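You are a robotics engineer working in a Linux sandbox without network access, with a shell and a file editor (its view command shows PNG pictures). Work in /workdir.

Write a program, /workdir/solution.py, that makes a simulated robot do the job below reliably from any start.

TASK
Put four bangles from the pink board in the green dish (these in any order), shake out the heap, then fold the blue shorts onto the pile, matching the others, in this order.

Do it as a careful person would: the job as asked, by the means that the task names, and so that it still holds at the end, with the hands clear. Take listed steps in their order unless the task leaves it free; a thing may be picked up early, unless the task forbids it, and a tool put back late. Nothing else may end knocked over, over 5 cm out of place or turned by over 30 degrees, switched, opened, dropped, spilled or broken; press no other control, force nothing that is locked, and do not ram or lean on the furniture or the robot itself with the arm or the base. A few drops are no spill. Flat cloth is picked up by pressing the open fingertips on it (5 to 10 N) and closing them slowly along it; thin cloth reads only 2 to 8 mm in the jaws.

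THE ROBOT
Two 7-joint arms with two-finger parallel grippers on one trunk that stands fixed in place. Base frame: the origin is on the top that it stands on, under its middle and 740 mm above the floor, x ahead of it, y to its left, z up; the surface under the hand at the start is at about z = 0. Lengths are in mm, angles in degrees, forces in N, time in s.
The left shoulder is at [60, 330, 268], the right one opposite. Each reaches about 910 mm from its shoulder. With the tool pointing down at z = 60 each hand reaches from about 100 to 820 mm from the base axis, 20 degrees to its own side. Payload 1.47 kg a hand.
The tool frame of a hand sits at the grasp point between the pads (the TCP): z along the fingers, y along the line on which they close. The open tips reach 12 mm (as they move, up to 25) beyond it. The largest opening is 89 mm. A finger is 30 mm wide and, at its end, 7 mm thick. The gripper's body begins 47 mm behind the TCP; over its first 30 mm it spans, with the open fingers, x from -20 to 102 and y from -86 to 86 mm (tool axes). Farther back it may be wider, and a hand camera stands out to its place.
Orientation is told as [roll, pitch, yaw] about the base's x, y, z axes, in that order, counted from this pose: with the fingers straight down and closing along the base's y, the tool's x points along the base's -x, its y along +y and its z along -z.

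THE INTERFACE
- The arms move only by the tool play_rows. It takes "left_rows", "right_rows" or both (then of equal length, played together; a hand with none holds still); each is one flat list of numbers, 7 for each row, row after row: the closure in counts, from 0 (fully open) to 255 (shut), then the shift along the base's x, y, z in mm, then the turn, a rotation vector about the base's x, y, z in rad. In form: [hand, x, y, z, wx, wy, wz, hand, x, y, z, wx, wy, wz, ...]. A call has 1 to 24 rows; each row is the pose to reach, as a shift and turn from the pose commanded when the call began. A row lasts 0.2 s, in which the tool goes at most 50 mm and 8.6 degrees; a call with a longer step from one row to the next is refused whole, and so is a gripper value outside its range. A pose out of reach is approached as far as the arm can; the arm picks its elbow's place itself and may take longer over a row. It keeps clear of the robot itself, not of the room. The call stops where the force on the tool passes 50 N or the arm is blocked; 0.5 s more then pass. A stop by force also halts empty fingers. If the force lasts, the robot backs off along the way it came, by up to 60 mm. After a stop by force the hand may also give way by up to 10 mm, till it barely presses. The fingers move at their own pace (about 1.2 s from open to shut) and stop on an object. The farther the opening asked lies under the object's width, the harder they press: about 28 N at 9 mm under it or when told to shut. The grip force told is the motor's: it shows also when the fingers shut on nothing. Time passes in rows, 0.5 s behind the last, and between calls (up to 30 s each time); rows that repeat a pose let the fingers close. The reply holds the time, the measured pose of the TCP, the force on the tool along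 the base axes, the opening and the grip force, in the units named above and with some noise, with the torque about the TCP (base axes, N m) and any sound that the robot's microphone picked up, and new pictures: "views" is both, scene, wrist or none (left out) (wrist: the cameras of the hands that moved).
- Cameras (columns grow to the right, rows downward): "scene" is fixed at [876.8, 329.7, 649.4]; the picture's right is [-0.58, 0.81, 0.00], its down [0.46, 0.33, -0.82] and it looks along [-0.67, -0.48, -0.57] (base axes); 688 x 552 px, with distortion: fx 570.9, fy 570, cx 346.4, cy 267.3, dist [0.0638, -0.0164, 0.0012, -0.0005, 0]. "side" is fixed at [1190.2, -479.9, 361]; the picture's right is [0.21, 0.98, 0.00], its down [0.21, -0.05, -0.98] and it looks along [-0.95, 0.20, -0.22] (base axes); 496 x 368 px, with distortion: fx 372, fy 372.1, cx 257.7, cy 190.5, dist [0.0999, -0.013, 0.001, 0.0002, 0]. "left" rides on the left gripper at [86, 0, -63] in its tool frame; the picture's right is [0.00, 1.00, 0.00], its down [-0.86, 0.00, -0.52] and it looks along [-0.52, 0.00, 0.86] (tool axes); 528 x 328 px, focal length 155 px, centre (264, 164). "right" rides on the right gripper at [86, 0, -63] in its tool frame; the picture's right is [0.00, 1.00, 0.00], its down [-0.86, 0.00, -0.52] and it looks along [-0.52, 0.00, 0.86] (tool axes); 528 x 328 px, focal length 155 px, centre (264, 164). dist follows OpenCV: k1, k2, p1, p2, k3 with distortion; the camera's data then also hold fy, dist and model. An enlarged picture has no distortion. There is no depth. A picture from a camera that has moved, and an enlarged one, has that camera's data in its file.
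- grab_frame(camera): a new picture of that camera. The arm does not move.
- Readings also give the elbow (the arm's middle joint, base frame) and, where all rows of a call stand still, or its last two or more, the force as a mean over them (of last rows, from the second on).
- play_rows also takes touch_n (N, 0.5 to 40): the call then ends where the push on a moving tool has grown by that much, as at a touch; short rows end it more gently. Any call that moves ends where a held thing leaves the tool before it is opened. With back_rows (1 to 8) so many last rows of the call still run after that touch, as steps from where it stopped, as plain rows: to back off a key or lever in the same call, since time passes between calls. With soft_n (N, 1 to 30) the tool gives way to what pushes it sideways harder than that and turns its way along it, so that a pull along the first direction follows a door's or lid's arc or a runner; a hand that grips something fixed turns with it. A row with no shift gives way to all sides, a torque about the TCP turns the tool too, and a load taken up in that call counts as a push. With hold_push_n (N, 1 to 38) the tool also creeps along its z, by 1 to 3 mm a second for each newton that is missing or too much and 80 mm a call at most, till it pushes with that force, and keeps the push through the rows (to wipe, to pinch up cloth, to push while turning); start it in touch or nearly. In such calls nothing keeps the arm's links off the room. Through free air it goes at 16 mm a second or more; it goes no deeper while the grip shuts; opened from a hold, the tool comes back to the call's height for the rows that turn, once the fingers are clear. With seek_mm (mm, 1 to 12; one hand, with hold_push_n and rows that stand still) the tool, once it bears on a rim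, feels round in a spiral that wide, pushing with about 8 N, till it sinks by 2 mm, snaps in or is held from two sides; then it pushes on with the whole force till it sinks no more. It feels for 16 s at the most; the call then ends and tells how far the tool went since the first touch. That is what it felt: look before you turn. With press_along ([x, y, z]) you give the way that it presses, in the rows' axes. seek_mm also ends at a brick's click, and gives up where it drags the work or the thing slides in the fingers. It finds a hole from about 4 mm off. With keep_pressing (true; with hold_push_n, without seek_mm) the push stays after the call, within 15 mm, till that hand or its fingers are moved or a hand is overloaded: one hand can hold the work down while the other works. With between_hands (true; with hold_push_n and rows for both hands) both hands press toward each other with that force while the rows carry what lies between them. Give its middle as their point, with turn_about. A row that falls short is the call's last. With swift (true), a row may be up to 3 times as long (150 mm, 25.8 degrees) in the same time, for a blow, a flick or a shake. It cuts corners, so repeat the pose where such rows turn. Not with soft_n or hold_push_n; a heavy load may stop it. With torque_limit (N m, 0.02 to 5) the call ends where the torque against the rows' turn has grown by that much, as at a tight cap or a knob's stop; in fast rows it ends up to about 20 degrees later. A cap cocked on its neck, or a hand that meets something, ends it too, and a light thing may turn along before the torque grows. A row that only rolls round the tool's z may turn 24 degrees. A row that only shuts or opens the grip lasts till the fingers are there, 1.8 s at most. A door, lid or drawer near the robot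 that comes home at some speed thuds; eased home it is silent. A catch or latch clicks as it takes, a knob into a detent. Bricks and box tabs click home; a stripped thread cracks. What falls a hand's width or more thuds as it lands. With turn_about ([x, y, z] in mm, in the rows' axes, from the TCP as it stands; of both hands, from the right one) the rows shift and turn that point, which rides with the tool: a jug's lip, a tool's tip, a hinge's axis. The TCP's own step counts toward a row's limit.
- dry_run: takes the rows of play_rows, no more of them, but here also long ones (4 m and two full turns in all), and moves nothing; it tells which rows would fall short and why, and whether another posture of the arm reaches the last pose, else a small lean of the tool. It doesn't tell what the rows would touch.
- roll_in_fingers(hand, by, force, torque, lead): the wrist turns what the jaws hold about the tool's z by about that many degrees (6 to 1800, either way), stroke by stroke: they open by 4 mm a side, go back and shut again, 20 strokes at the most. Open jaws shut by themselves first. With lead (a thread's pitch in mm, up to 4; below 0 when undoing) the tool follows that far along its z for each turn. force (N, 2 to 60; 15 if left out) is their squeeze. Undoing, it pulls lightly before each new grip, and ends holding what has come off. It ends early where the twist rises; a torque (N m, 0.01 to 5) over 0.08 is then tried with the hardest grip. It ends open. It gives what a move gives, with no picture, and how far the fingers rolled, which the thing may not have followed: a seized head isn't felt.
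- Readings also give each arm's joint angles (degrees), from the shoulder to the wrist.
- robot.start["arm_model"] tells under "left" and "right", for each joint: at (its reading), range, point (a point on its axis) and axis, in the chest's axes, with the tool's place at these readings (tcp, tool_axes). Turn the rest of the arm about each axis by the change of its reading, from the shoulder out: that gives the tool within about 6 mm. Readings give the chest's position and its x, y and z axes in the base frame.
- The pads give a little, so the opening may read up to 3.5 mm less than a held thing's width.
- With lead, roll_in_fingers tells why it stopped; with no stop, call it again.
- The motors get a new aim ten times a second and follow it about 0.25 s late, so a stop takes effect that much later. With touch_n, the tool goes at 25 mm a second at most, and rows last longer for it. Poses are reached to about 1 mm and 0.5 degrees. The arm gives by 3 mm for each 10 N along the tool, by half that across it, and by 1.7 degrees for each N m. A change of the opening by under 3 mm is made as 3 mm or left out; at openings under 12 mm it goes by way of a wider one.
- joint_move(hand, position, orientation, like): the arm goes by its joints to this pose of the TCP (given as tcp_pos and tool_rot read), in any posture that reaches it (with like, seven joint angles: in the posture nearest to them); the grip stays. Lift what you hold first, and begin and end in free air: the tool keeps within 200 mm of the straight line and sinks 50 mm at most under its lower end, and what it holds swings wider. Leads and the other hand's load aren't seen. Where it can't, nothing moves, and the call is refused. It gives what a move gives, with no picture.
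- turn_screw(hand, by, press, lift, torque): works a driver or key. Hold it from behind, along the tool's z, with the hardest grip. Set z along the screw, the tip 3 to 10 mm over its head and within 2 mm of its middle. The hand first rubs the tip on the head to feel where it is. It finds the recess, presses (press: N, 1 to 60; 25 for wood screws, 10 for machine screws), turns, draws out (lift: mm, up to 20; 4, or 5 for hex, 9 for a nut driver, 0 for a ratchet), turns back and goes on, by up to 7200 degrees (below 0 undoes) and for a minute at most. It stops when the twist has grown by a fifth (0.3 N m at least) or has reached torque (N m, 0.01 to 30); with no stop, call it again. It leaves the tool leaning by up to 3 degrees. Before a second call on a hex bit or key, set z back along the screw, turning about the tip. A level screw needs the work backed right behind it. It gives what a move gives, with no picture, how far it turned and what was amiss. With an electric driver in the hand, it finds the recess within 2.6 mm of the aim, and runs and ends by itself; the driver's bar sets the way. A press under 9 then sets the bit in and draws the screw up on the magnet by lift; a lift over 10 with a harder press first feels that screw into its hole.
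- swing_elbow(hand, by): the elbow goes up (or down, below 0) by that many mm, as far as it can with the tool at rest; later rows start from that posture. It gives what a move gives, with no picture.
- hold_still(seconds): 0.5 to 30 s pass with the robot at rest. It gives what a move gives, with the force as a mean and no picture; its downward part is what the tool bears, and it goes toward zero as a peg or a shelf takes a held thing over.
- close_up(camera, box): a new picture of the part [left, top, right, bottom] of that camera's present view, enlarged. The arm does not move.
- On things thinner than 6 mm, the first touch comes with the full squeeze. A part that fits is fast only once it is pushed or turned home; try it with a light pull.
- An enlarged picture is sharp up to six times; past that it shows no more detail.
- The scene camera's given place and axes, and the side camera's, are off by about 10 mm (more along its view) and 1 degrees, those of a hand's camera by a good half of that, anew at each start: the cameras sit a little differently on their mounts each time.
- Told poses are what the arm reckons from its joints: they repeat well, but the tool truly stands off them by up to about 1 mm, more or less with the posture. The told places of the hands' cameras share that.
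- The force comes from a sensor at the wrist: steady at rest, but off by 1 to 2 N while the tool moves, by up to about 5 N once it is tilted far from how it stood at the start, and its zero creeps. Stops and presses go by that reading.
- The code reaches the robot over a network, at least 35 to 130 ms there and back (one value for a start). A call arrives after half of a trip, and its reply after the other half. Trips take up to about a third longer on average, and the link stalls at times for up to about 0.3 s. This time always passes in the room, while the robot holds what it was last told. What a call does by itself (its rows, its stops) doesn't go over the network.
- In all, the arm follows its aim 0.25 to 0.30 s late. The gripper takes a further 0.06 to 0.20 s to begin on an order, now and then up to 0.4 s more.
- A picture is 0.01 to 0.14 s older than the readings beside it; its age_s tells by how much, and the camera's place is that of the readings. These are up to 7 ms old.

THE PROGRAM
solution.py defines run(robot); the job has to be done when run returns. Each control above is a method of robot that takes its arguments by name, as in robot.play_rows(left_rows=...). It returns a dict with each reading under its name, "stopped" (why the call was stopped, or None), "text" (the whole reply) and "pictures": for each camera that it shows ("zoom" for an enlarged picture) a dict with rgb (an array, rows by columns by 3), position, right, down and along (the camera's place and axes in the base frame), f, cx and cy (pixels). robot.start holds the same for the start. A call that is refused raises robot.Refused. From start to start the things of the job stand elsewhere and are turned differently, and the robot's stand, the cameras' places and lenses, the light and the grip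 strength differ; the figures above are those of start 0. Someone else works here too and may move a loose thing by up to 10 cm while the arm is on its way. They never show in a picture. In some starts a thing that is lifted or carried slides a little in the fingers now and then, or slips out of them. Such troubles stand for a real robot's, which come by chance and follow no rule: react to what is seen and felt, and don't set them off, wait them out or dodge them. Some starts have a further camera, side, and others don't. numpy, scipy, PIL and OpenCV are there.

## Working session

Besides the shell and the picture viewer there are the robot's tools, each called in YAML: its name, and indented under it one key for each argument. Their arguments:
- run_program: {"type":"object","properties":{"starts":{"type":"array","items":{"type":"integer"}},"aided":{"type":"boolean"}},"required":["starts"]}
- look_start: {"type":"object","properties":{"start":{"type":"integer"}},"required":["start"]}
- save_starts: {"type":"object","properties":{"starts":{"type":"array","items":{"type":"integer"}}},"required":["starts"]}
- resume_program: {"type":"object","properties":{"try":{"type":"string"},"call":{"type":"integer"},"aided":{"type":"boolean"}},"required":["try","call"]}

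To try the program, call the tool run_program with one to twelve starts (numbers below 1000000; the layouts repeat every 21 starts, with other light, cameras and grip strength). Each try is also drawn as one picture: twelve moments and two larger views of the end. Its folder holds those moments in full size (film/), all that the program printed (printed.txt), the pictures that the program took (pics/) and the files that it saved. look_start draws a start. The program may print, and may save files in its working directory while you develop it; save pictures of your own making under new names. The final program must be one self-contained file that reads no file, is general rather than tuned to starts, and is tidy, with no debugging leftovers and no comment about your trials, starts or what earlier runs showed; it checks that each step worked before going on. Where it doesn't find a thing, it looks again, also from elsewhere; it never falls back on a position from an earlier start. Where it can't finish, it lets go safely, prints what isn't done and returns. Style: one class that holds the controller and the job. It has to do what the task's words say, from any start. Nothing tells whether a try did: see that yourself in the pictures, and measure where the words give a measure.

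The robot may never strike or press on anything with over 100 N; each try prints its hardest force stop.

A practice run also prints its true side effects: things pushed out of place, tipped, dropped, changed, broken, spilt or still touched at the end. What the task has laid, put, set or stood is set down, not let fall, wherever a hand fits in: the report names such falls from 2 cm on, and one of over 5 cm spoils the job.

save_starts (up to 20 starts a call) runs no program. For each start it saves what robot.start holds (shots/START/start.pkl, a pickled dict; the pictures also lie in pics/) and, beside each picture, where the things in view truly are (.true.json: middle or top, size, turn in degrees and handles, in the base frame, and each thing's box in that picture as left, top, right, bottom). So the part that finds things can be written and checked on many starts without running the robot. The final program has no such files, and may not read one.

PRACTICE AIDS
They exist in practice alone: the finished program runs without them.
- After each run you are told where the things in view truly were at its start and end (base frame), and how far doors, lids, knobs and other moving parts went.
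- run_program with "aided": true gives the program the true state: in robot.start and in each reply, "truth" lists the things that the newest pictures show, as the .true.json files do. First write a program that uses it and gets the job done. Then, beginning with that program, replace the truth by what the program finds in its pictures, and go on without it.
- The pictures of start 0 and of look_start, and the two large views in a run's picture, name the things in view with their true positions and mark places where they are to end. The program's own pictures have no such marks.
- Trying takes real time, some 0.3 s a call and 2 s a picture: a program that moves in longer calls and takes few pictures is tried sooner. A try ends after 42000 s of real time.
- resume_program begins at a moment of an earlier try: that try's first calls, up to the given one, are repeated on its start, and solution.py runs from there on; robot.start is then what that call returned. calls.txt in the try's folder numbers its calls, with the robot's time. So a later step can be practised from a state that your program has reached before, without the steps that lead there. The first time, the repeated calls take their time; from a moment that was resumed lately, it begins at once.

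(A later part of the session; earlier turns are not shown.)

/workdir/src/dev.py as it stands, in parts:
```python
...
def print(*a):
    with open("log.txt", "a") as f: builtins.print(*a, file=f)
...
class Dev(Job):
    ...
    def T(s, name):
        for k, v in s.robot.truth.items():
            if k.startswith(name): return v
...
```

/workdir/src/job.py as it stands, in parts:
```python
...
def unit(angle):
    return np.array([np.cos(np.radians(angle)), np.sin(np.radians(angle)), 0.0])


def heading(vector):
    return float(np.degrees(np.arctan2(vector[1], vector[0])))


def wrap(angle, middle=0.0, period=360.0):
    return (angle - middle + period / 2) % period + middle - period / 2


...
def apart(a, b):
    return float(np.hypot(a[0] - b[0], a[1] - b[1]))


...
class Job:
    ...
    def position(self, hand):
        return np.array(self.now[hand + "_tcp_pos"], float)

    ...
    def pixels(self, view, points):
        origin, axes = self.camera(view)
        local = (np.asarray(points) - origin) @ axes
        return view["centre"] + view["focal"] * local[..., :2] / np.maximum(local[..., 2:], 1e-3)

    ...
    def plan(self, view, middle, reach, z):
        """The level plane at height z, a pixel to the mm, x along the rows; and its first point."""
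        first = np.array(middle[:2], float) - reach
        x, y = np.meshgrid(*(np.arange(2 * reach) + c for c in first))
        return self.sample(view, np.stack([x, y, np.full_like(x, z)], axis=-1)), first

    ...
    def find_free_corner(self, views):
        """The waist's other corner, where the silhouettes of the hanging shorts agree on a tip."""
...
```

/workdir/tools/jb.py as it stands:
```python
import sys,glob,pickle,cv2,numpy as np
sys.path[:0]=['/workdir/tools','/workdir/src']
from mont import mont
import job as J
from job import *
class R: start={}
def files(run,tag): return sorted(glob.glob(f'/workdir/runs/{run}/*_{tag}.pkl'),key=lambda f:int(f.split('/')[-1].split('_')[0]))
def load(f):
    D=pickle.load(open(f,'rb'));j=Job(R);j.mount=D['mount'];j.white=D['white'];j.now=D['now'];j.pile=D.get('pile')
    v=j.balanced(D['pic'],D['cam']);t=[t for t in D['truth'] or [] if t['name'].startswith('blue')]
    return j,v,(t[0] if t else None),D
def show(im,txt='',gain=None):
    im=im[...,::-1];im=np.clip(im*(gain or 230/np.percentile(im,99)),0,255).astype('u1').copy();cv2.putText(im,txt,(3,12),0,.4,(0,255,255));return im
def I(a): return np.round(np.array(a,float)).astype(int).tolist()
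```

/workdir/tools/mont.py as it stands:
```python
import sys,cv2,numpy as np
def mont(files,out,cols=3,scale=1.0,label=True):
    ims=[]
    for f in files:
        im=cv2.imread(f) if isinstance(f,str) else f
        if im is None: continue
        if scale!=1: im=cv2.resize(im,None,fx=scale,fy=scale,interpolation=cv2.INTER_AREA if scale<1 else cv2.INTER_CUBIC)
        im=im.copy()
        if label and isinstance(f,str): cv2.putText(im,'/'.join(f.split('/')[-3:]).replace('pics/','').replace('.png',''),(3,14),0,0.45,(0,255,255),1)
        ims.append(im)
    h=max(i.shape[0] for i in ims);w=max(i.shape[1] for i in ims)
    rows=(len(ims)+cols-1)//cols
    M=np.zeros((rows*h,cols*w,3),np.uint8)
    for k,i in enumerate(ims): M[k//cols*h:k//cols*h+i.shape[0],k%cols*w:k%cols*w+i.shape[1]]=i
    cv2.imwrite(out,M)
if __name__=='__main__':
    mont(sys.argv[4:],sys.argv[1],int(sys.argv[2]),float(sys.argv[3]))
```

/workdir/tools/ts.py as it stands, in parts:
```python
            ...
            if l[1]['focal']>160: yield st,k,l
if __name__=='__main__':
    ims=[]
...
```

```bash
cd /workdir; cat src/dev.py; cat src/x.py; cat tools/seq.py; cat tools/lg.py; cat tools/mk.sh; ls runs/050_start3 | head -50
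```

```text
# ---- development shim ----
import builtins, pickle, time, traceback
def I(a): return np.round(np.array(a, float)).astype(int).tolist()
def print(*a):
    with open("log.txt", "a") as f: builtins.print(*a, file=f)
def which(robot):
    if "scene" not in (robot.start.get("pictures") or {}): return -1
    key = robot.start["pictures"]["scene"]["position"]
    T = {0:(876,329),1:(1043,-297),2:(858,-542),3:(752,-605),4:(780,-446),5:(755,334),6:(687,-925),7:(804,-461),8:(1015,-163),9:(879,-343),10:(1001,-700),11:(1215,164),12:(847,240),13:(881,134),14:(1028,-487),15:(1040,-2),16:(857,87),17:(858,238),18:(1154,-987),19:(846,264)}
    return min(T, key=lambda k: abs(T[k][0] - key[0]) + abs(T[k][1] - key[1]))

class Spy:
    def __init__(s, robot): s.r = robot; s.start = robot.start; s.Refused = robot.Refused; s.truth = {}; s.n = 0; s.tag = ""; s.calls = 0; s.job = None; s.learn(robot.start)
    def learn(s, r):
        T = r.get("truth") or []
        for name in {t["name"] for t in T}: s.truth[name] = [t for t in T if t["name"] == name]
    def __getattr__(s, name):
        def call(**kw):
            r = getattr(s.r, name)(**kw); s.calls += 1
            if name in ("grab_frame", "close_up"):
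                s.learn(r); s.n += 1
                pic = next(iter(r["pictures"].values()))
                pickle.dump({"pic": pic, "truth": r.get("truth"), "cam": kw["camera"], "mount": s.job.mount, "white": s.job.white, "now": {k: v for k, v in s.job.now.items() if k not in ("pictures", "truth")}, "pile": s.job.pile}, open("%02d_%s.pkl" % (s.n, s.tag), "wb"))
            elif name == "joint_move": print("  joint_move", kw["hand"], I(s.job.now[kw["hand"] + "_joint angles"]), "->", I(r[kw["hand"] + "_joint angles"]), r["stopped"])
            elif r.get("stopped") and "changed by" not in r["stopped"]: print("  STOP", r["stopped"][:120])
            return r
        return call

class Dev(Job):
    def __init__(s, robot):
        super().__init__(Spy(robot)); s.robot.job = s; s.v = which(robot)
    def T(s, name):
        for k, v in s.robot.truth.items():
            if k.startswith(name): return v
    def say(s, tag, hands=HANDS):
        L = s.now
        print(tag, "#%d t=%.0f" % (s.robot.calls, L["time"]), *["| %s p%s f%s g%.1f/%.0f q%s" % (h[0], I(L[h + "_tcp_pos"]), I(L[h + "_force"]), L[h + "_finger_gap"], L[h + "_grasp_force"], I(L[h + "_joint angles"])) for h in hands])
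    def show(s, tag, snap=None):
        if snap: s.robot.grab_frame(camera=snap)
        t = s.T("blue")
        if t: t = t[0]; print("  ", tag, "own", I(t["own_corners"]), "neck", I(t["neck"]), "open", t["lies_open"], "top", t["top_z"], "box", I(t["corners"]))
    def jaws(s, hands, *o, **k):
        if s.robot.tag in ("take_bangle", "set_bangle"): print("   jaws", o, "at", I(s.position("right")), s.gap("right"))
        elif o[-1] > 8: s.say("  opening", hands)
        super().jaws(hands, *o, **k)
        if o[-1] == 0 and s.robot.tag != "take_bangle": s.say("  shut", hands)
    def calibrate(s, views):
        t = time.process_time(); super().calibrate(views); print("  mount", s.mount["right"].round(1), "cpu %.1f" % (time.process_time() - t))
    def survey(s, first):
        r = super().survey(first)
        if s.T("bangle"):
            B = [np.array(t["centre"]) for t in s.robot.start["truth"] if t["name"] == "bangle"]
            P = s.T("folded cream")[0]; pc = np.array(P["centre"]) + 140 * unit(P["yaw"] - 90) - 159.5 * unit(P["yaw"])
            print("  rings err", [I(min((x - b for b in B), key=np.linalg.norm)[:2]) for x in r], "pile err", s.pile and (I((s.pile[0] - pc)[:2]), round(s.pile[1] - P["yaw"] + 90, 1)))
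        else: print("  rings", I(r), "pile", s.pile)
        return r
    def inspect_dish(s):
        super().inspect_dish()
        print("  dish", I(s.dish[0][:2] - (s.T("green")[0]["centre"][:2] if s.T("green") else 0)), "stored", [I(r[:2]) for r in s.stored])
    def waist_corners(s, view, outline):
        r = super().waist_corners(view, outline); W = np.array(s.T("blue")[0]["own_corners"][3]) if s.T("blue") else 0
        print("  corners", [(round(float(c[0]), 2), I((c[1] - W)[:2]), round(heading(c[3]))) for c in r[:2]]); return r
    def find_free_corner(s, views):
        r = super().find_free_corner(views)
        print("  W2", r is not None and I(r), "true", s.T("blue") and s.T("blue")[0]["own_corners"][2]); return r
    def measure_open(s, view):
        r = super().measure_open(view); print("  open", r and (I(r[0]), round(r[1], 1), [I(s.sides(r[2], l)) for l in (40, 335)])); s.show("flat"); return r
    def measure_halved(s, view):
        r = super().measure_halved(view); print("  halved", r and (I(r[0]), I(r[1:]))); s.show("halved"); return r
    def measure_folded(s, view):
        r = super().measure_folded(view); print("  folded", r is not None and I(r), "pile", I(s.pile[0]), round(s.pile[1], 1)); s.show("end", "scene"); return r

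def traced(name):
    inner = getattr(Dev, name)
    def f(s, *a, **k):
        old, s.robot.tag = s.robot.tag, name
        try: return inner(s, *a, **k)
        finally:
            if name not in ("take_bangle", "set_bangle", "survey"): s.say(name)
            s.robot.tag = old
    setattr(Dev, name, f)
for name in "survey take_bangle set_bangle store_bangles pick_corner lift pick_anywhere put_down fold_once take_free_corner stretch_and_shake lay_open close_gap halve slide_aside fold_onto_pile fold_shorts".split(): traced(name)

def run(robot):
    job = Exp(robot)
    try: job.run()
    except Exception: print("END", traceback.format_exc()[-600:] if "RuntimeError" not in traceback.format_exc() else traceback.format_exc().splitlines()[-1])

import os, glob, json
class Exp(Dev):
    attempts = 1; depth = 5; rise = 12
    def recall(s, run):
        """State of an earlier try from its last picture; variant from the queue."""
        fs = sorted(glob.glob("/workdir/runs/%s/*.pkl" % run), key=os.path.getmtime)
        D = pickle.load(open(fs[-1], "rb")); s.mount = D["mount"]; s.white = D["white"]; s.pile = D["pile"]
        t = [t for t in json.load(open(glob.glob("/workdir/shots/%d/pics/*scene*.true.json" % (s.start % 21))[0]))["things"] if t["name"].startswith("green")][0]
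        s.dish = (at(t["centre"], 30), wrap(t["yaw"], 0, 90))
        for h in HANDS: s.opening[h] = 0.0 if s.now[h + "_grasp_force"] > 2 else s.gap(h)
    def snap(s, *cams):
        for c in cams: s.robot.grab_frame(camera=c)
    def zoom(s, p, size=260, cam="scene"):
        if not hasattr(s, "fixed"): s.fixed = {}
        c = s.fixed.get(cam) or s.fixed.setdefault(cam, s.robot.grab_frame(camera=cam)["pictures"][cam])
        q = np.array([c[k] for k in ("right", "down", "along")]) @ (np.array(p, float) - c["position"]); m = q[:2] / q[2] * c["f"] + [c["cx"], c["cy"]]; h = c["f"] * size / 2 / q[2]
        H, W = c["rgb"].shape[:2]; m = np.clip(m, 20, [W - 20, H - 20])
        old, s.robot.tag = s.robot.tag, "zoom"; s.robot.close_up(camera=cam, box=I([*np.maximum(m - h, 0), *np.minimum(m + h, [W, H])])); s.robot.tag = old
    def require_hold(s, *hands):
        if s.robot.tag in ("fold_onto_pile", "halve"): s.say("  carry"); s.show("carry", "scene")
        super().require_hold(*hands)
    def close_gap(s, p, r, gap):
        print("  gap", gap, I(p)); super().close_gap(p, r, gap)
    def run(s):
        here = os.getcwd().split("/")[-1]; s.n = int(here[:3]); s.start = int(here.split("start")[1])
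        V = [2, 3, 8, 11, 14, 18, 5, 7]
        if s.start in V:
            k = V.index(s.start); s.depth = (1, 8)[k % 2]; s.rise = (9, 17)[k // 2 % 2]; s.put_down = lambda: None; print("variant", s.depth, s.rise)
            return super().run()
        s.attempts = 4
        name = {9: "halve", 10: "slide_aside", 15: "measure_folded", 16: "take_free_corner"}[s.start]
        def fail(*a):
            delattr(s, name); raise RuntimeError("forced at " + name)
        setattr(s, name, fail)
        super().run()
import sys;sys.path[:0]=['/workdir/tools']
from jb import *
# seq.py scale run_start[:i,j,..] ... : top views of the right camera's pictures (last of each pair), one row for each try
sc=float(sys.argv[1]);rows=[]
for a in sys.argv[2:]:
    R,_,sel=a.partition(':');R=R.replace('_','_start')
    fs=sorted(glob.glob(f'/workdir/runs/{R}/*.pkl'),key=lambda f:int(f.split('/')[-1].split('_')[0]))
    fs=[f for f in fs if f.split('_',2)[-1][:-4] in ('fold_once','smooth','x')]
    L=[load(f) for f in fs];L=[l for l in L if l[3]['cam']=='right']
    L=[l for k,l in enumerate(L) if k==len(L)-1 or np.abs(L[k+1][1]['origin']-l[1]['origin']).max()>2 or L[k+1][3]['now']['time']!=l[3]['now']['time']]
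    if sel: L=[L[int(k)] for k in sel.split(',') if -len(L)<=int(k)<len(L)]
    row=[]
    for j,v,t,D in L:
        c,ang=j.pile;on=v['origin'][0]<330
        if on: mid,half,z=c-140*unit(ang)+150*unit(ang+90),200,52
        else:
            o=j.cloth_outline(v,(400,-330),450);mid=(o.min(0)+o.max(0))/2;half=int(np.ptp(o,axis=0).max()/2+20);z=10
        im,first=j.plan(v,mid,half,z);im=show(im)
        if on:
            P=np.array([c,c-280*unit(ang),c-280*unit(ang)+319*unit(ang+90),c+319*unit(ang+90)])[:,:2]-first
            cv2.polylines(im,[P.astype(np.int32)],True,(0,255,0),1)
        im=np.ascontiguousarray(im.transpose(1,0,2)[::-1,::-1]);im=cv2.resize(im,(int(660*sc),)*2,interpolation=cv2.INTER_AREA)
        cv2.putText(im,a.split(':')[0],(3,14),0,.5,(0,255,255));row.append(im)
    rows.append(row)
n=max(map(len,rows));blank=np.zeros((int(660*sc),)*2+(3,),'u1')
cols=n*max(1,int(1500/(660*sc*n)))
mont([im for r in rows for im in r+[blank]*(n-len(r))],'/workdir/tmp/a.png',min(cols,n*len(rows)))
import sys,re
# usage: lg.py run pattern start...
run,pat=sys.argv[1:3]
import glob
starts=sys.argv[3:] or sorted((d.split('start')[1] for d in glob.glob(f'/workdir/runs/{run}_start*')),key=int)
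for s in starts:
    print('==',s)
    for l in open(f'/workdir/runs/{run}_start{s}/log.txt'):
        if re.search(pat,l): print(re.sub(r'np\.float64|\.0\b','',l.rstrip()).replace(', ',',')[:200])
#!/bin/sh
cd /workdir; cat src/job.py src/dev.py src/x.py > solution.py; python3 -c "import solution"
01_.pkl
02_survey.pkl
03_survey.pkl
04_survey.pkl
05_survey.pkl
06_survey.pkl
07_take_bangle.pkl
08_set_bangle.pkl
09_set_bangle.pkl
10_store_bangles.pkl
11_store_bangles.pkl
12_take_bangle.pkl
13_set_bangle.pkl
14_set_bangle.pkl
15_store_bangles.pkl
16_store_bangles.pkl
17_take_bangle.pkl
18_set_bangle.pkl
19_set_bangle.pkl
20_store_bangles.pkl
21_store_bangles.pkl
22_take_bangle.pkl
23_set_bangle.pkl
24_set_bangle.pkl
25_store_bangles.pkl
26_store_bangles.pkl
27_fold_once.pkl
28_fold_once.pkl
29_fold_once.pkl
30_pick_corner.pkl
31_pick_corner.pkl
32_take_free_corner.pkl
33_take_free_corner.pkl
34_take_free_corner.pkl
35_fold_once.pkl
36_fold_once.pkl
calls.txt
film
film.png
log.txt
pics
printed.txt
solution.py
```

```bash
cd /workdir && python3 tools/lg.py 050 'variant|corners|W2|shut|lift|take_free|stretch|lay_open|open |flat|END|with the|opening' 3 8 | cut -c1-190; python3 tools/lg.py 050 'variant|folded|END|with the' 2 11 14 18 5 7 9 15 16
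```

```text
== 3
variant 8 9
  corners [(2,[-10,-1],-30),(0.27,[266,89],177)]
  corners [(2.04,[-10,1],-34),(-2.62,[1,16],20)]
  shut #103 t=126 | r p[26,-711,30] f[0,0,7] g8.8/19 q[-81,7,-14,147,5,26,-66]
lift #105 t=131 | l p[330,330,380] f[0,0,0] g88.9/0 q[16,-40,-10,126,-6,94,-112] | r p[134,-727,620] f[0,0,-3] g4.4/6 q[-72,-14,-5,72,-2,97,-44]
  W2 [373,-388,290] true [319,-438,286]
  shut #118 t=157 | l p[402,-375,299] f[1,-1,-1] g7.3/18 q[45,40,19,92,155,59,-172]
take_free_corner #118 t=157 | l p[402,-375,299] f[1,-1,-1] g7.3/18 q[45,40,19,92,155,59,-172] | r p[420,-419,630] f[0,-1,-3] g4/7 q[-77,-23,31,71,31,107,79]
stretch_and_shake #120 t=163 | l p[420,-282,528] f[1,-4,-4] g6.8/19 q[49,25,5,56,30,61,-44] | r p[420,-589,530] f[-1,4,0] g3.5/27 q[-58,-23,14,100,13,74,-45]
  opening #122 t=171 | l p[199,-186,47] f[3,-3,5] g7.7/19 q[98,23,-20,131,21,10,-30] | r p[186,-490,42] f[1,2,0] g3.5/27 q[-75,-23,35,171,9,42,-49]
lay_open #126 t=178 | l p[350,129,280] f[0,0,0] g88.9/0 q[35,-24,0,132,0,72,5] | r p[236,-511,191] f[0,1,0] g49.9/0 q[-73,-35,30,149,8,75,-51]
  open None
   flat own [[342,-134,6],[555,-93,14],[180,-206,1],[149,-480,1]] neck [208,-316,2] open 0.41 top 77 box [[537,-194,5],[554,-63,8],[141,-269,4],[157,-496,22]]
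with the shorts: the shorts do not lie open
END RuntimeError: the shorts are not folded onto the pile
== 8
variant 1 17
  corners [(1.79,[-9,2],-57),(0.39,[277,-40],152)]
  corners [(1.95,[-6,6],-60),(-3.56,[20,9],-28)]
  shut #100 t=128 | r p[13,-726,29] f[1,1,8] g8/19 q[-93,10,-4,144,2,27,-38]
lift #102 t=134 | l p[330,331,380] f[0,0,0] g88.8/0 q[2,-39,-1,126,-1,94,-119] | r p[98,-758,619] f[0,0,-3] g7.6/17 q[-85,-9,0,68,0,96,-25]
  W2 [385,-340,310] true [338,-384,283]
  W2 [407,-285,288] true [339,-432,281]
  W2 False true [396,-509,280]
  W2 False true [351,-472,281]
  W2 False true [442,-519,281]
  W2 False true [382,-313,294]
take_free_corner #150 t=203 | l p[381,-170,220] f[2,2,-1] g88.8/0 q[15,25,26,130,125,75,-165] | r p[420,-420,630] f[0,0,-3] g6.8/16 q[-89,-25,35,70,37,111,95]
with the shorts: the waistband's other end was not caught
END RuntimeError: the shorts are not folded onto the pile
== 2
variant 1 9
  folded [2,9,3,-30] pile [391,-234,38] 1.5
== 11
variant 8 17
  folded [5,6,6,-24] pile [379,-190,38] 4.6
== 14
variant 1 9
  folded [9,8,0,-16] pile [358,-204,38] -3.8
== 18
variant 8 9
  folded [4,0,-4,-21] pile [398,-216,38] 0.1
== 5
variant 1 17
  folded [7,1,4,-32] pile [381,-61,38] 2.3
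with the shorts: the fold does not match the pile
END RuntimeError: the shorts are not folded onto the pile
== 7
variant 8 17
  folded [13,-3,2,-32] pile [374,-89,38] -0.9
with the shorts: the fold does not match the pile
END RuntimeError: the shorts are not folded onto the pile
== 9
with the shorts: forced at halve
  folded [10,-7,-3,2] pile [384,-85,38] 5.7
== 15
with the shorts: forced at measure_folded
  folded [4,6,-4,4] pile [380,-200,38] 1.6
== 16
with the shorts: forced at take_free_corner
  folded [7,1,-3,-8] pile [387,-64,38] 5.5
```

```bash
cd /workdir && python3 tools/seq.py 0.38 050_2:-4,-2,-1 050_11:-4,-2,-1 050_14:-4,-2,-1 050_18:-4,-2,-1 050_5:-4,-2,-1 050_7:-4,-2,-1 050_9:-4,-2,-1 050_15:-4,-2,-1 050_16:-4,-2,-1 050_3:-1
```

```text
(no output)
```

View /workdir/tmp/a.png

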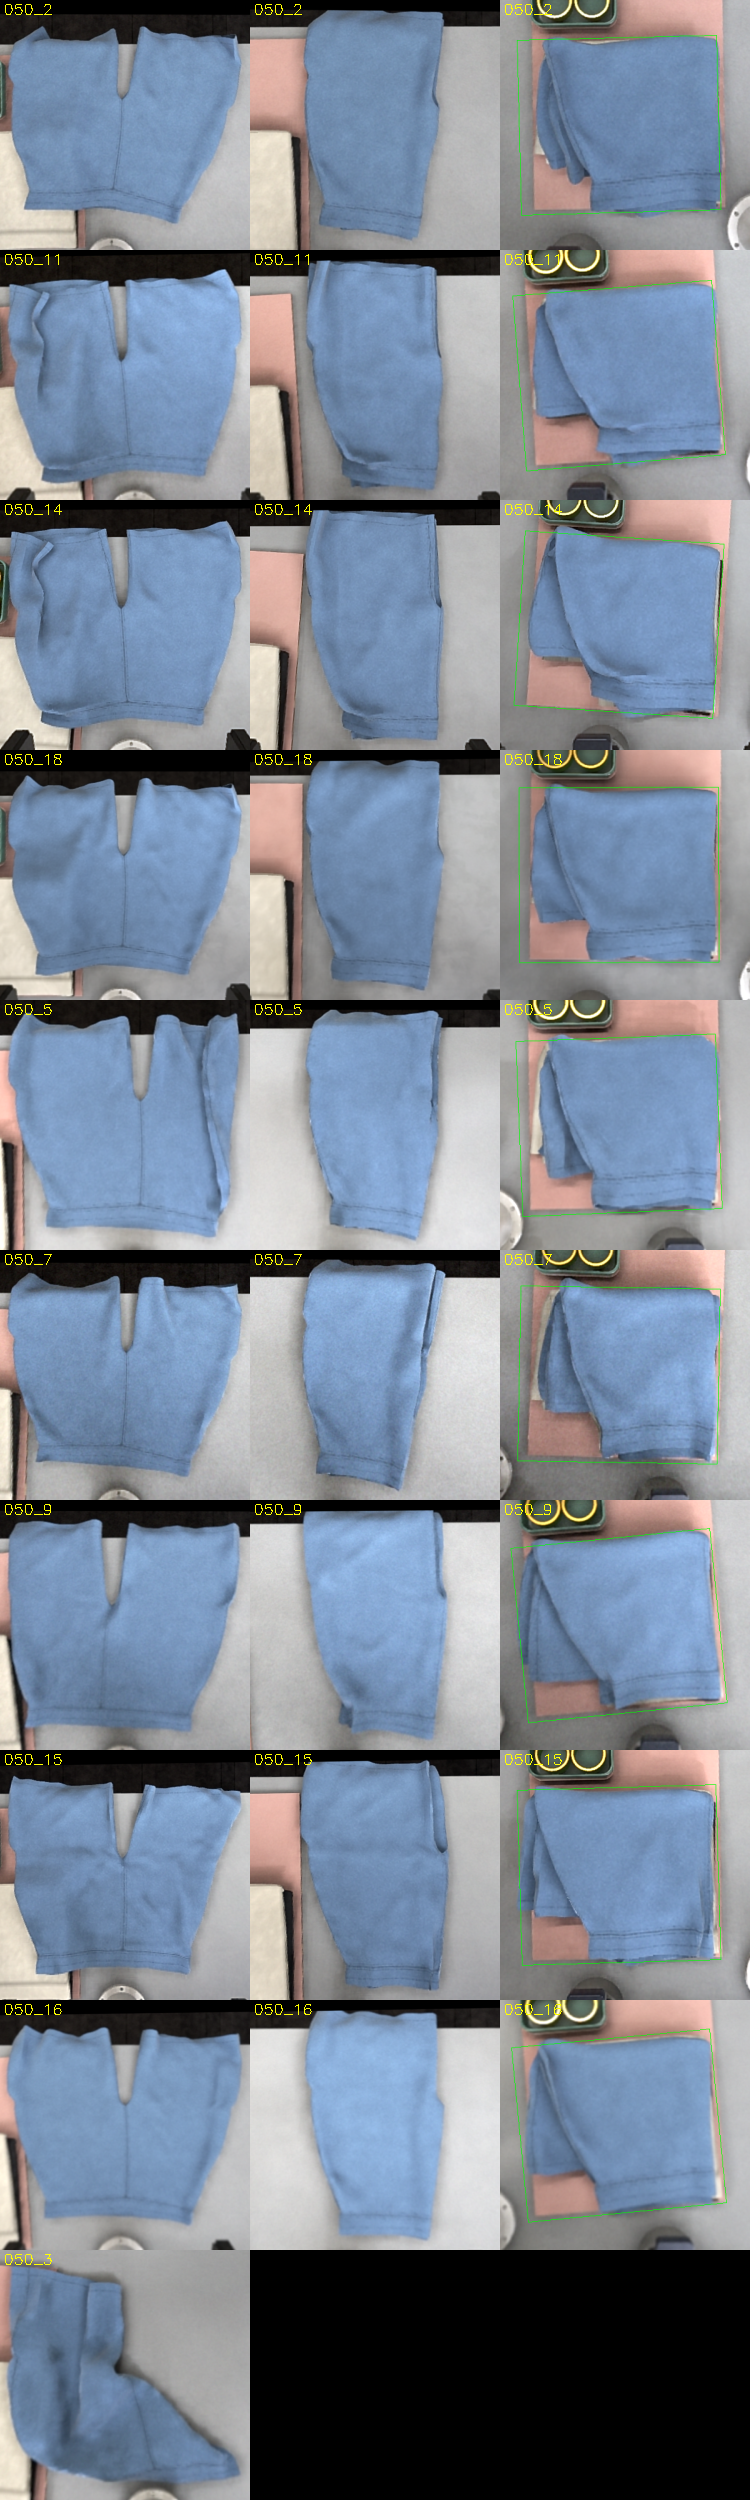

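```bash
cd /workdir && cat tools/jb.py; cat > tools/fin.py <<'E'
import sys;sys.path[:0]=['/workdir/tools']
from jb import *
import json
# fin.py run starts: final truth in the pile's frame
for s in sys.argv[2:]:
    fs=sorted(glob.glob(f'/workdir/runs/{sys.argv[1]}_start{s}/*.pkl'),key=lambda f:int(f.split('/')[-1].split('_')[0]))
    D=pickle.load(open(fs[-1],'rb'));T=D['truth']
    b=[t for t in T if t['name'].startswith('blue')]
    if not b: continue
    b=b[0]
    P=[t for t in json.load(open(glob.glob("/workdir/shots/%d/pics/*scene*.true.json" % (int(s) % 21))[0]))["things"] if t["name"].startswith("folded cream")][0]
    ang=P['yaw']-90;c=np.array(P['centre'])
    f=lambda p:[int(round((np.array(p)-c)@unit(ang+a))) for a in (0,90)]+[int(p[2])]
    if s==sys.argv[2]: print({k:v for k,v in b.items()}); print(P)
    B=np.array([f(p) for p in b['corners']])
    print(s,'size',b.get('size'),'yaw',round(wrap(b.get('yaw',0)-P['yaw'],0,90),1),'c',f(b['centre']),'top',b['top_z'],'own',[f(p) for p in b['own_corners']],'neck',f(b['neck']),'box',B[:,:2].tolist())
E
python3 tools/fin.py 050 2 11 14 18 5 7 9 15 16; python3 tools/lg.py 050 '  halved \(|  open \(' 2 11 14 18 5 7 9 15 16
```

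```text
import sys,glob,pickle,cv2,numpy as np
sys.path[:0]=['/workdir/tools','/workdir/src']
from mont import mont
import job as J
from job import *
class R: start={}
def files(run,tag): return sorted(glob.glob(f'/workdir/runs/{run}/*_{tag}.pkl'),key=lambda f:int(f.split('/')[-1].split('_')[0]))
def load(f):
    D=pickle.load(open(f,'rb'));j=Job(R);j.mount=D['mount'];j.white=D['white'];j.now=D['now'];j.pile=D.get('pile')
    v=j.balanced(D['pic'],D['cam']);t=[t for t in D['truth'] or [] if t['name'].startswith('blue')]
    return j,v,(t[0] if t else None),D
def show(im,txt='',gain=None):
    im=im[...,::-1];im=np.clip(im*(gain or 230/np.percentile(im,99)),0,255).astype('u1').copy();cv2.putText(im,txt,(3,12),0,.4,(0,255,255));return im
def I(a): return np.round(np.array(a,float)).astype(int).tolist()
{'name': 'blue denim shorts', 'centre': [257.0, -108.0, 58.0], 'corners': [[379.0, -231.0, 62.0], [373.0, 37.0, 71.0], [178.0, 29.0, 55.0], [114.0, -229.0, 66.0]], 'top_z': 105.0, 'own_corners': [[162.0, -8.0, 75.0], [194.0, 15.0, 45.0], [130.0, -43.0, 105.0], [131.0, -97.0, 48.0]], 'lies_open': 0.29, 'neck': [116.0, -216.0, 67.0]}
{'name': 'folded cream shorts', 'centre': [249.0, -86.0, 34.0], 'size': [319.0, 280.0, 19.0], 'yaw': 92.0, 'tilt': 0, 'foot_top_z': [25.0, 43.0], 'box': [383, 224, 553, 325]}
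2 size None yaw -2.0 c [7, -22, 58] top 105.0 own [[-84, 81, 75], [-51, 103, 45], [-117, 47, 105], [-118, -7, 48]] neck [-137, -125, 67] box [[125, -149], [128, 119], [-67, 117], [-140, -138]]
11 size None yaw -5.0 c [13, -23, 56] top 87.0 own [[-51, 130, 70], [-37, 104, 45], [-110, 47, 75], [-142, 16, 51]] neck [-131, -130, 62] box [[117, -155], [139, 105], [-51, 138], [-132, -143]]
14 size None yaw 3.0 c [14, -17, 57] top 107.0 own [[-49, 139, 56], [-19, 109, 45], [-98, 36, 107], [-116, 0, 50]] neck [-124, -132, 63] box [[139, 116], [-45, 145], [-127, -146], [121, -145]]
18 size None yaw -1.0 c [11, -20, 57] top 92.0 own [[-70, 120, 74], [-43, 117, 45], [-121, 43, 92], [-73, -9, 45]] neck [-139, -126, 63] box [[142, 104], [-73, 125], [-140, -137], [120, -156]]
5 size None yaw -2.0 c [9, -26, 59] top 116.0 own [[-79, 107, 73], [-40, 121, 49], [-106, 33, 116], [-105, -11, 50]] neck [-138, -128, 73] box [[124, -147], [133, 104], [-79, 114], [-139, -139]]
7 size None yaw 1.0 c [15, -32, 58] top 92.0 own [[-59, 110, 63], [-39, 114, 45], [-121, 23, 92], [-130, 9, 50]] neck [-134, -137, 75] box [[145, 88], [-58, 119], [-137, -141], [121, -150]]
9 size None yaw -6.0 c [15, -13, 54] top 81.0 own [[-43, 150, 52], [-77, 138, 55], [-125, 34, 50], [-119, 20, 59]] neck [-127, -140, 72] box [[119, -153], [138, 122], [-73, 150], [-128, -143]]
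15 size None yaw -2.0 c [9, -13, 56] top 83.0 own [[-45, 153, 54], [-59, 130, 69], [-145, 11, 43], [-131, 44, 62]] neck [-133, -126, 69] box [[115, -151], [141, 127], [-49, 161], [-136, -142]]
16 size None yaw -5.0 c [9, -15, 56] top 84.0 own [[-64, 131, 75], [-31, 120, 45], [-127, 37, 84], [-138, 30, 54]] neck [-139, -133, 62] box [[114, -157], [133, 111], [-64, 143], [-139, -133]]
== 2
  open ([194,-332,0],-6,[[182,190],[277,288]])
  halved ([481,-426,0],[-3,276])
  halved ([445,-528,0],[-9,268])
== 11
  open ([171,-319,0],5,[[200,178],[285,253]])
  halved ([442,-423,0],[-5,267])
  halved ([442,-510,0],[-2,272])
== 14
  open ([171,-322,0],3,[[197,178],[285,262]])
  halved ([447,-423,0],[-4,265])
  halved ([443,-520,0],[-3,269])
== 18
  open ([178,-334,0],-2,[[183,187],[277,292]])
  halved ([460,-428,0],[-5,274])
  halved ([443,-525,0],[-7,277])
== 5
  open ([175,-341,0],-1,[[179,199],[205,291]])
  halved ([462,-420,0],[-3,256])
  halved ([445,-521,0],[-8,262])
== 7
  open ([179,-333,0],-4,[[176,201],[266,295]])
  halved ([465,-417,0],[-5,254])
  halved ([443,-514,0],[-12,255])
== 9
  open ([170,-337,0],0,[[176,207],[273,292]])
  open ([166,-279,0],-3,[[209,168],[296,225]])
  halved ([443,-438,0],[-7,276])
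  halved ([443,-527,0],[-6,283])
== 15
  open ([175,-331,0],-2,[[183,186],[273,280]])
  halved ([460,-420,0],[-2,259])
  halved ([443,-520,0],[-7,263])
  open ([167,-333,0],-1,[[169,190],[256,286]])
  halved ([447,-429,0],[-6,292])
  halved ([441,-526,0],[-4,298])
== 16
  open ([174,-343,0],0,[[177,201],[281,294]])
  halved ([454,-434,0],[-6,275])
  halved ([445,-525,0],[-6,276])
```

```bash
cd /workdir; cat > tmp/p1.py <<'E'
import sys;sys.path[:0]=['/workdir/tools']
from jb import *
out=[]
for r in ('050_start2','050_start9','050_start14'):
    for f in files(r,'survey')[:3]:
        j,v,t,D=load(f)
        if abs(v['origin'][1]-30)<90 and v['origin'][2]>400:
            P=[t for t in D['truth'] if t['name'].startswith('folded cream')][0]
            im,first=j.plan(v,P['centre'],220,40);im=show(im,r)
            c=np.array(P['centre']);a=P['yaw']-90
            Q=np.array([c+x*140*unit(a)+y*159.5*unit(a+90) for x,y in((1,1),(1,-1),(-1,-1),(-1,1))])[:,:2]-first
            cv2.polylines(im,[Q.astype(np.int32)],True,(0,255,0),1)
            out.append(np.ascontiguousarray(im.transpose(1,0,2)[::-1,::-1]))
mont(out,'tmp/a.png',3)
E
python3 tmp/p1.py
```

```text
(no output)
```

View /workdir/tmp/a.png

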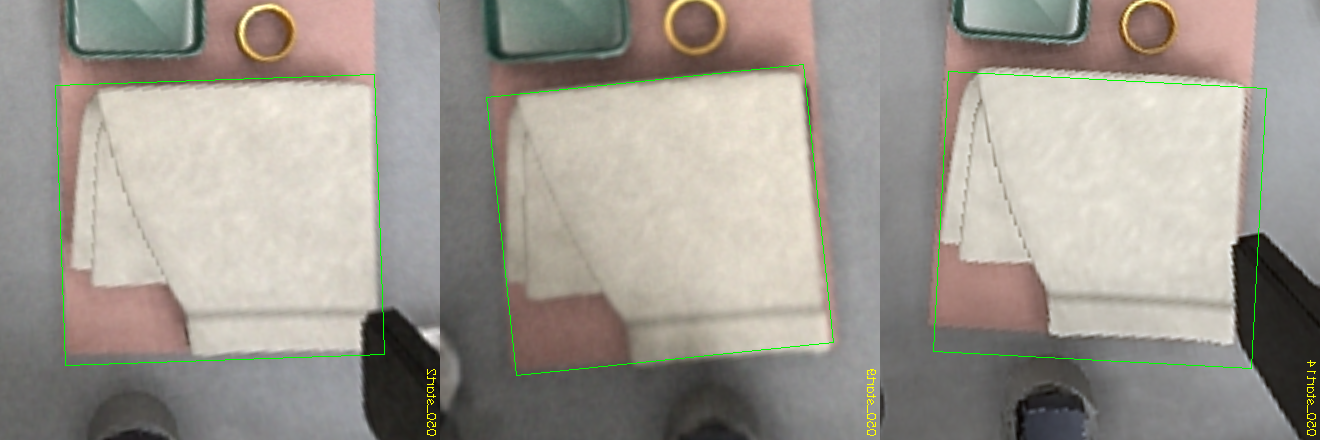

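```bash
cd /workdir && cat > tools/fc.py <<'E'
import sys;sys.path[:0]=['/workdir/tools']
from jb import *
# fc.py run_start[:k,k] ...: left camera's views of the hang (k-th triple); green true W2, red found, yellow hem corners
out=[]
for a in sys.argv[1:]:
    R,_,sel=a.partition(':');fs=[f for f in files(R.replace('_','_start'),'take_free_corner')]
    for k in [int(x) for x in (sel or '0').split(',')]:
        L=[load(f) for f in fs[3*k:3*k+3]];j=L[-1][0];c=j.find_free_corner([l[1] for l in L])
        for _,v,t,D in L:
            im=show(v['rgb'],a)
            if t:
                for p,col in zip(t['own_corners'],((0,255,255),(255,255,0),(0,255,0),(255,0,255))): cv2.circle(im,tuple(I(j.pixels(v,np.array(p)))),4,col,1)
            if c is not None: cv2.circle(im,tuple(I(j.pixels(v,c))),2,(0,0,255),-1)
            out.append(im[:,100:430])
mont(out,'/workdir/tmp/a.png',6 if len(out)>9 else 3)
E
python3 tools/fc.py 050_3 050_8:0,1,2 050_2 050_11 050_5 050_7
```

```text
(no output)
```

View /workdir/tmp/a.png

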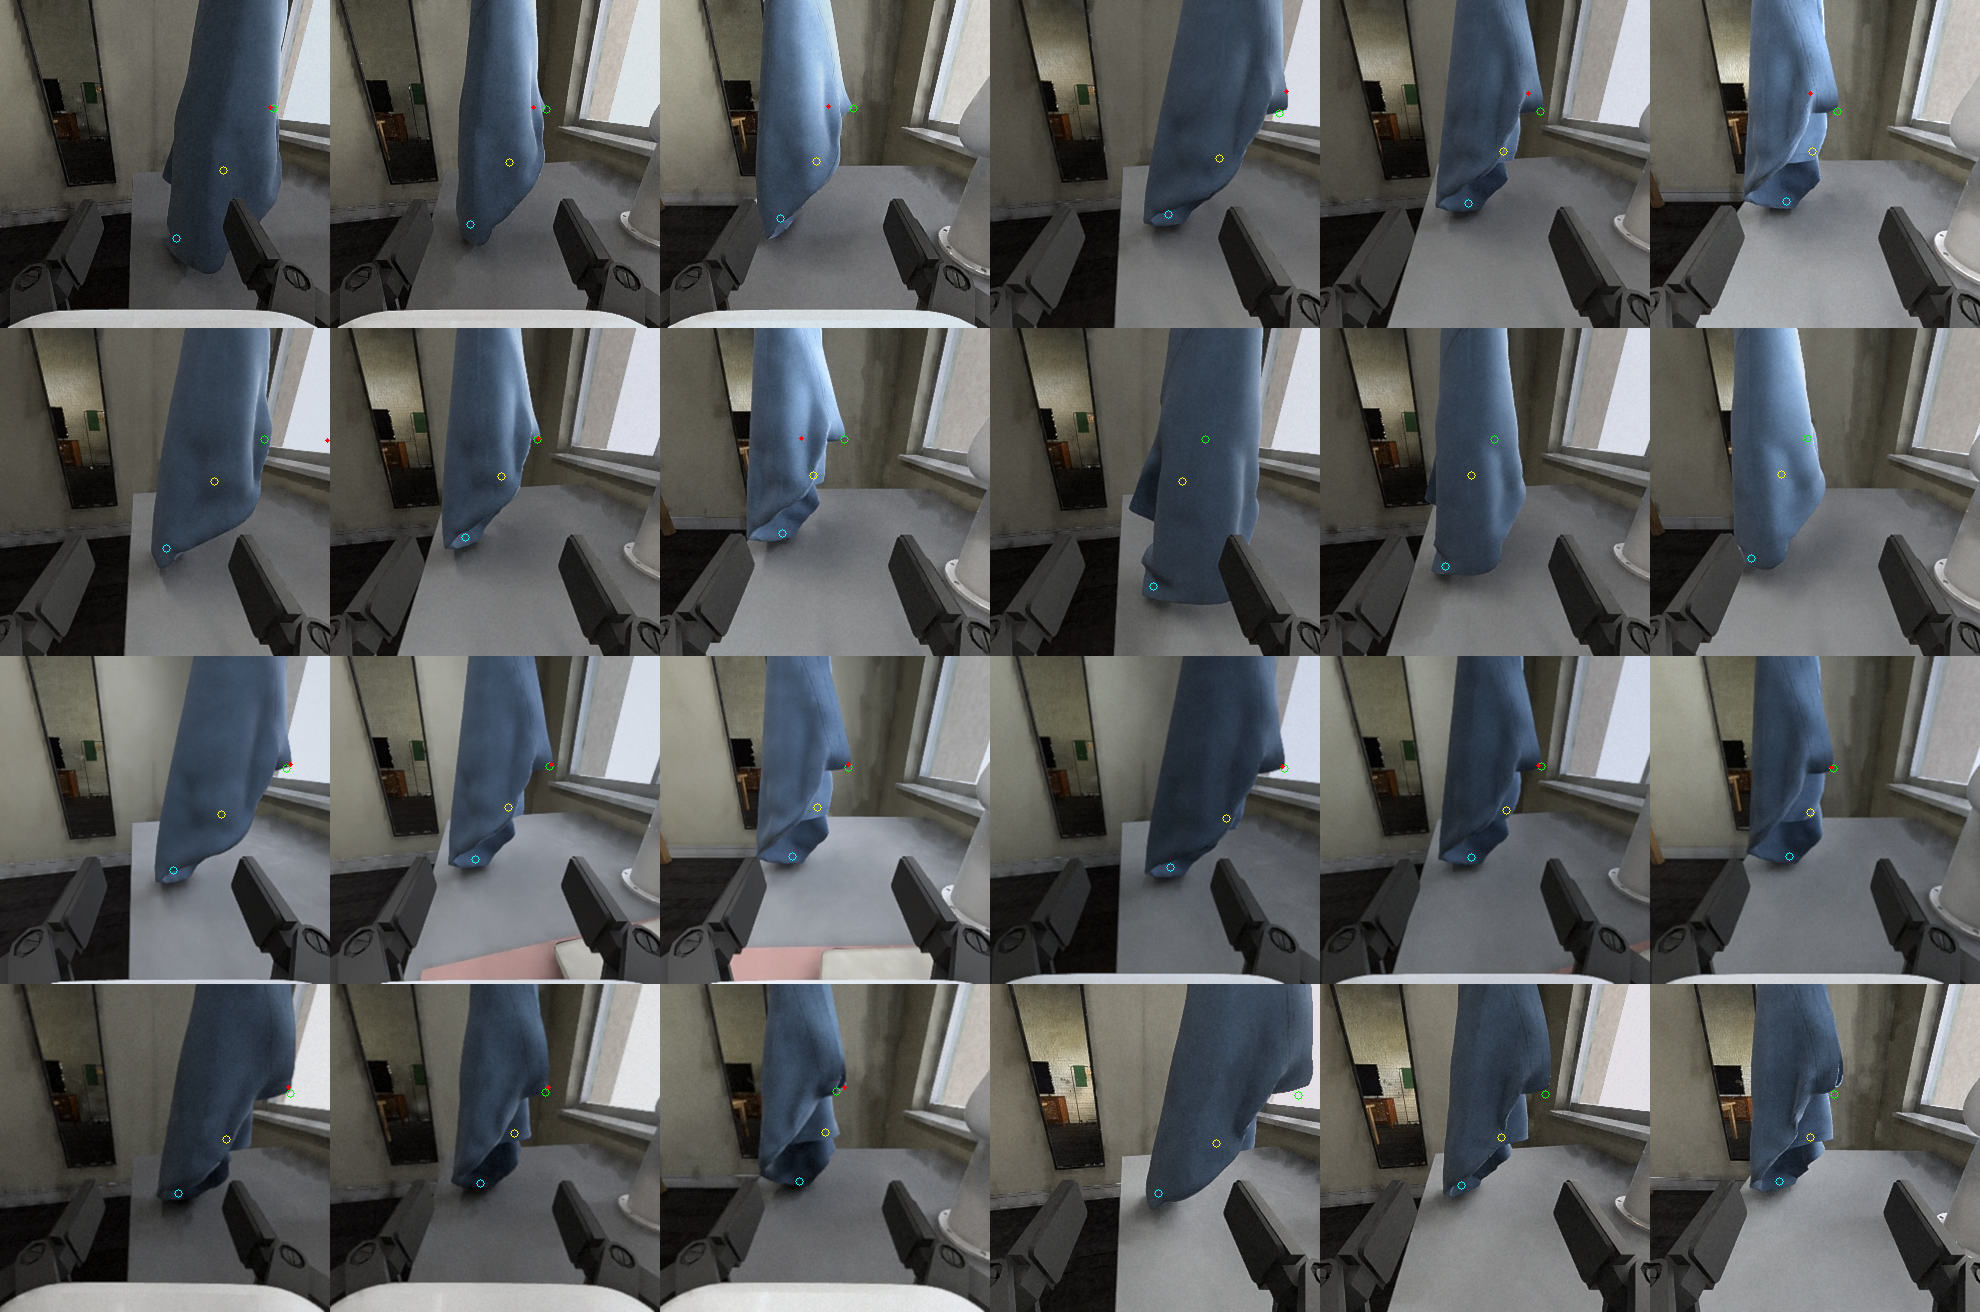

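```bash
cd /workdir && grep -H "^stretch_and_shake" runs/04[27]_start*/log.txt runs/050_start*/log.txt | python3 -c "
import sys,re,numpy as np
for l in sys.stdin:
    p=re.findall(r' p\[([-\d, ]+)\]',l);a,b=[np.array(eval(x)) for x in p];g=re.findall(r' g([\d.]+)/',l)
    print(l.split('/')[1].replace('start',''),int(np.linalg.norm(a-b)),g,end='; ')
"; cat > tools/w2.py <<'E'
import sys;sys.path[:0]=['/workdir/tools']
from jb import *
import os
# w2.py: the free corner's finder on all saved triples
def triples():
    for d in sorted(glob.glob('/workdir/runs/0[3-9]*_start*')):
        R=d.split('/')[-1]
        if int(R[:3])<34: continue
        fs=files(R,'take_free_corner')
        for k in range(len(fs)//3):
            yield R.replace('start','')+':%d'%k,fs[3*k:3*k+3]
if __name__=='__main__':
    res=[]
    for name,fs in triples():
        L=[load(f) for f in fs];j=L[-1][0];T=[l[2] for l in L if l[2]]
        if not T or any(l[3]['cam']!='left' for l in L): continue
        top=j.position('right');W=[np.array(p) for p in T[-1]['own_corners'][2:]];W.sort(key=lambda p:np.linalg.norm(p-top))
        if np.linalg.norm(W[0]-top)>70: continue
        c=j.find_free_corner([l[1] for l in L]);psi=wrap(heading(W[1]-top),150)
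        res.append((name,round(psi),round(apart(W[1],top)),round(top[2]-W[1][2]),None if c is None else I(c-W[1]),None if c is None else round(np.linalg.norm(c-W[1]))))
    for r in sorted(res,key=lambda r:r[1]):
        if len(sys.argv)>1 or (r[5] is None and 120<r[1]<195) or (r[5] or 0)>20: print(*r)
    print(len(res),'good',sum(r[5] is not None and r[5]<=20 for r in res),'bad',sum((r[5] or 0)>20 for r in res),'median',np.median([r[4] for r in res if r[5] is not None and r[5]<=20],axis=0))
E
python3 tools/w2.py
```

```text
042_0 320 ['5.3', '7.1']; 042_11 328 ['7.2', '7.7']; 042_12 315 ['4.6', '7.6']; 042_14 318 ['5.2', '6.4']; 042_18 331 ['6.5', '6.5']; 042_2 321 ['4.9', '7.6']; 042_3 332 ['6.8', '4.0']; 042_6 261 ['6.5', '0.0']; 042_8 332 ['6.8', '7.2']; 047_0 306 ['5.3', '6.4']; 047_1 344 ['3.0', '4.1']; 047_12 332 ['7.2', '6.5']; 047_13 331 ['6.4', '6.4']; 047_4 332 ['8.0', '3.5']; 047_6 320 ['7.2', '4.0']; 050_10 307 ['4.4', '6.5']; 050_10 305 ['4.4', '4.4']; 050_11 329 ['5.5', '6.7']; 050_14 331 ['5.2', '8.0']; 050_15 318 ['2.7', '6.8']; 050_15 330 ['3.5', '7.3']; 050_16 331 ['4.0', '7.2']; 050_18 331 ['4.4', '6.5']; 050_2 341 ['4.0', '7.2']; 050_3 307 ['6.8', '3.5']; 050_5 319 ['3.9', '6.6']; 050_7 341 ['2.4', '6.8']; 050_9 339 ['5.9', '7.7']; 050_9 342 ['4.0', '2.9']; 034_13:0 36 122 348 [-11, 18, 6] 22
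034_18:0 112 95 346 [-17, -41, 3] 45
034_3:0 117 102 352 [-12, -19, -4] 23
034_4:2 120 111 343 [46, 34, 3] 58
050_15:2 122 83 337 [-20, -8, -5] 23
034_6:0 125 111 342 [-5, 4, 19] 21
050_7:0 135 99 344 None None
050_5:0 137 82 342 [-14, -19, 8] 25
042_18:0 151 77 352 [5, -21, -1] 22
050_8:0 156 90 348 [47, 44, 27] 69
050_15:0 160 103 343 [9, 5, 23] 25
042_13:2 162 52 363 None None
047_0:0 165 92 346 [17, 10, 16] 25
050_10:0 165 109 340 [14, 12, 15] 24
042_12:1 178 70 354 [10, 15, 30] 35
050_8:1 188 82 349 [68, 147, 7] 162
050_3:0 189 102 344 [54, 50, 4] 73
76 good 34 bad 15 median [ 1.5 -1.   7. ]
```

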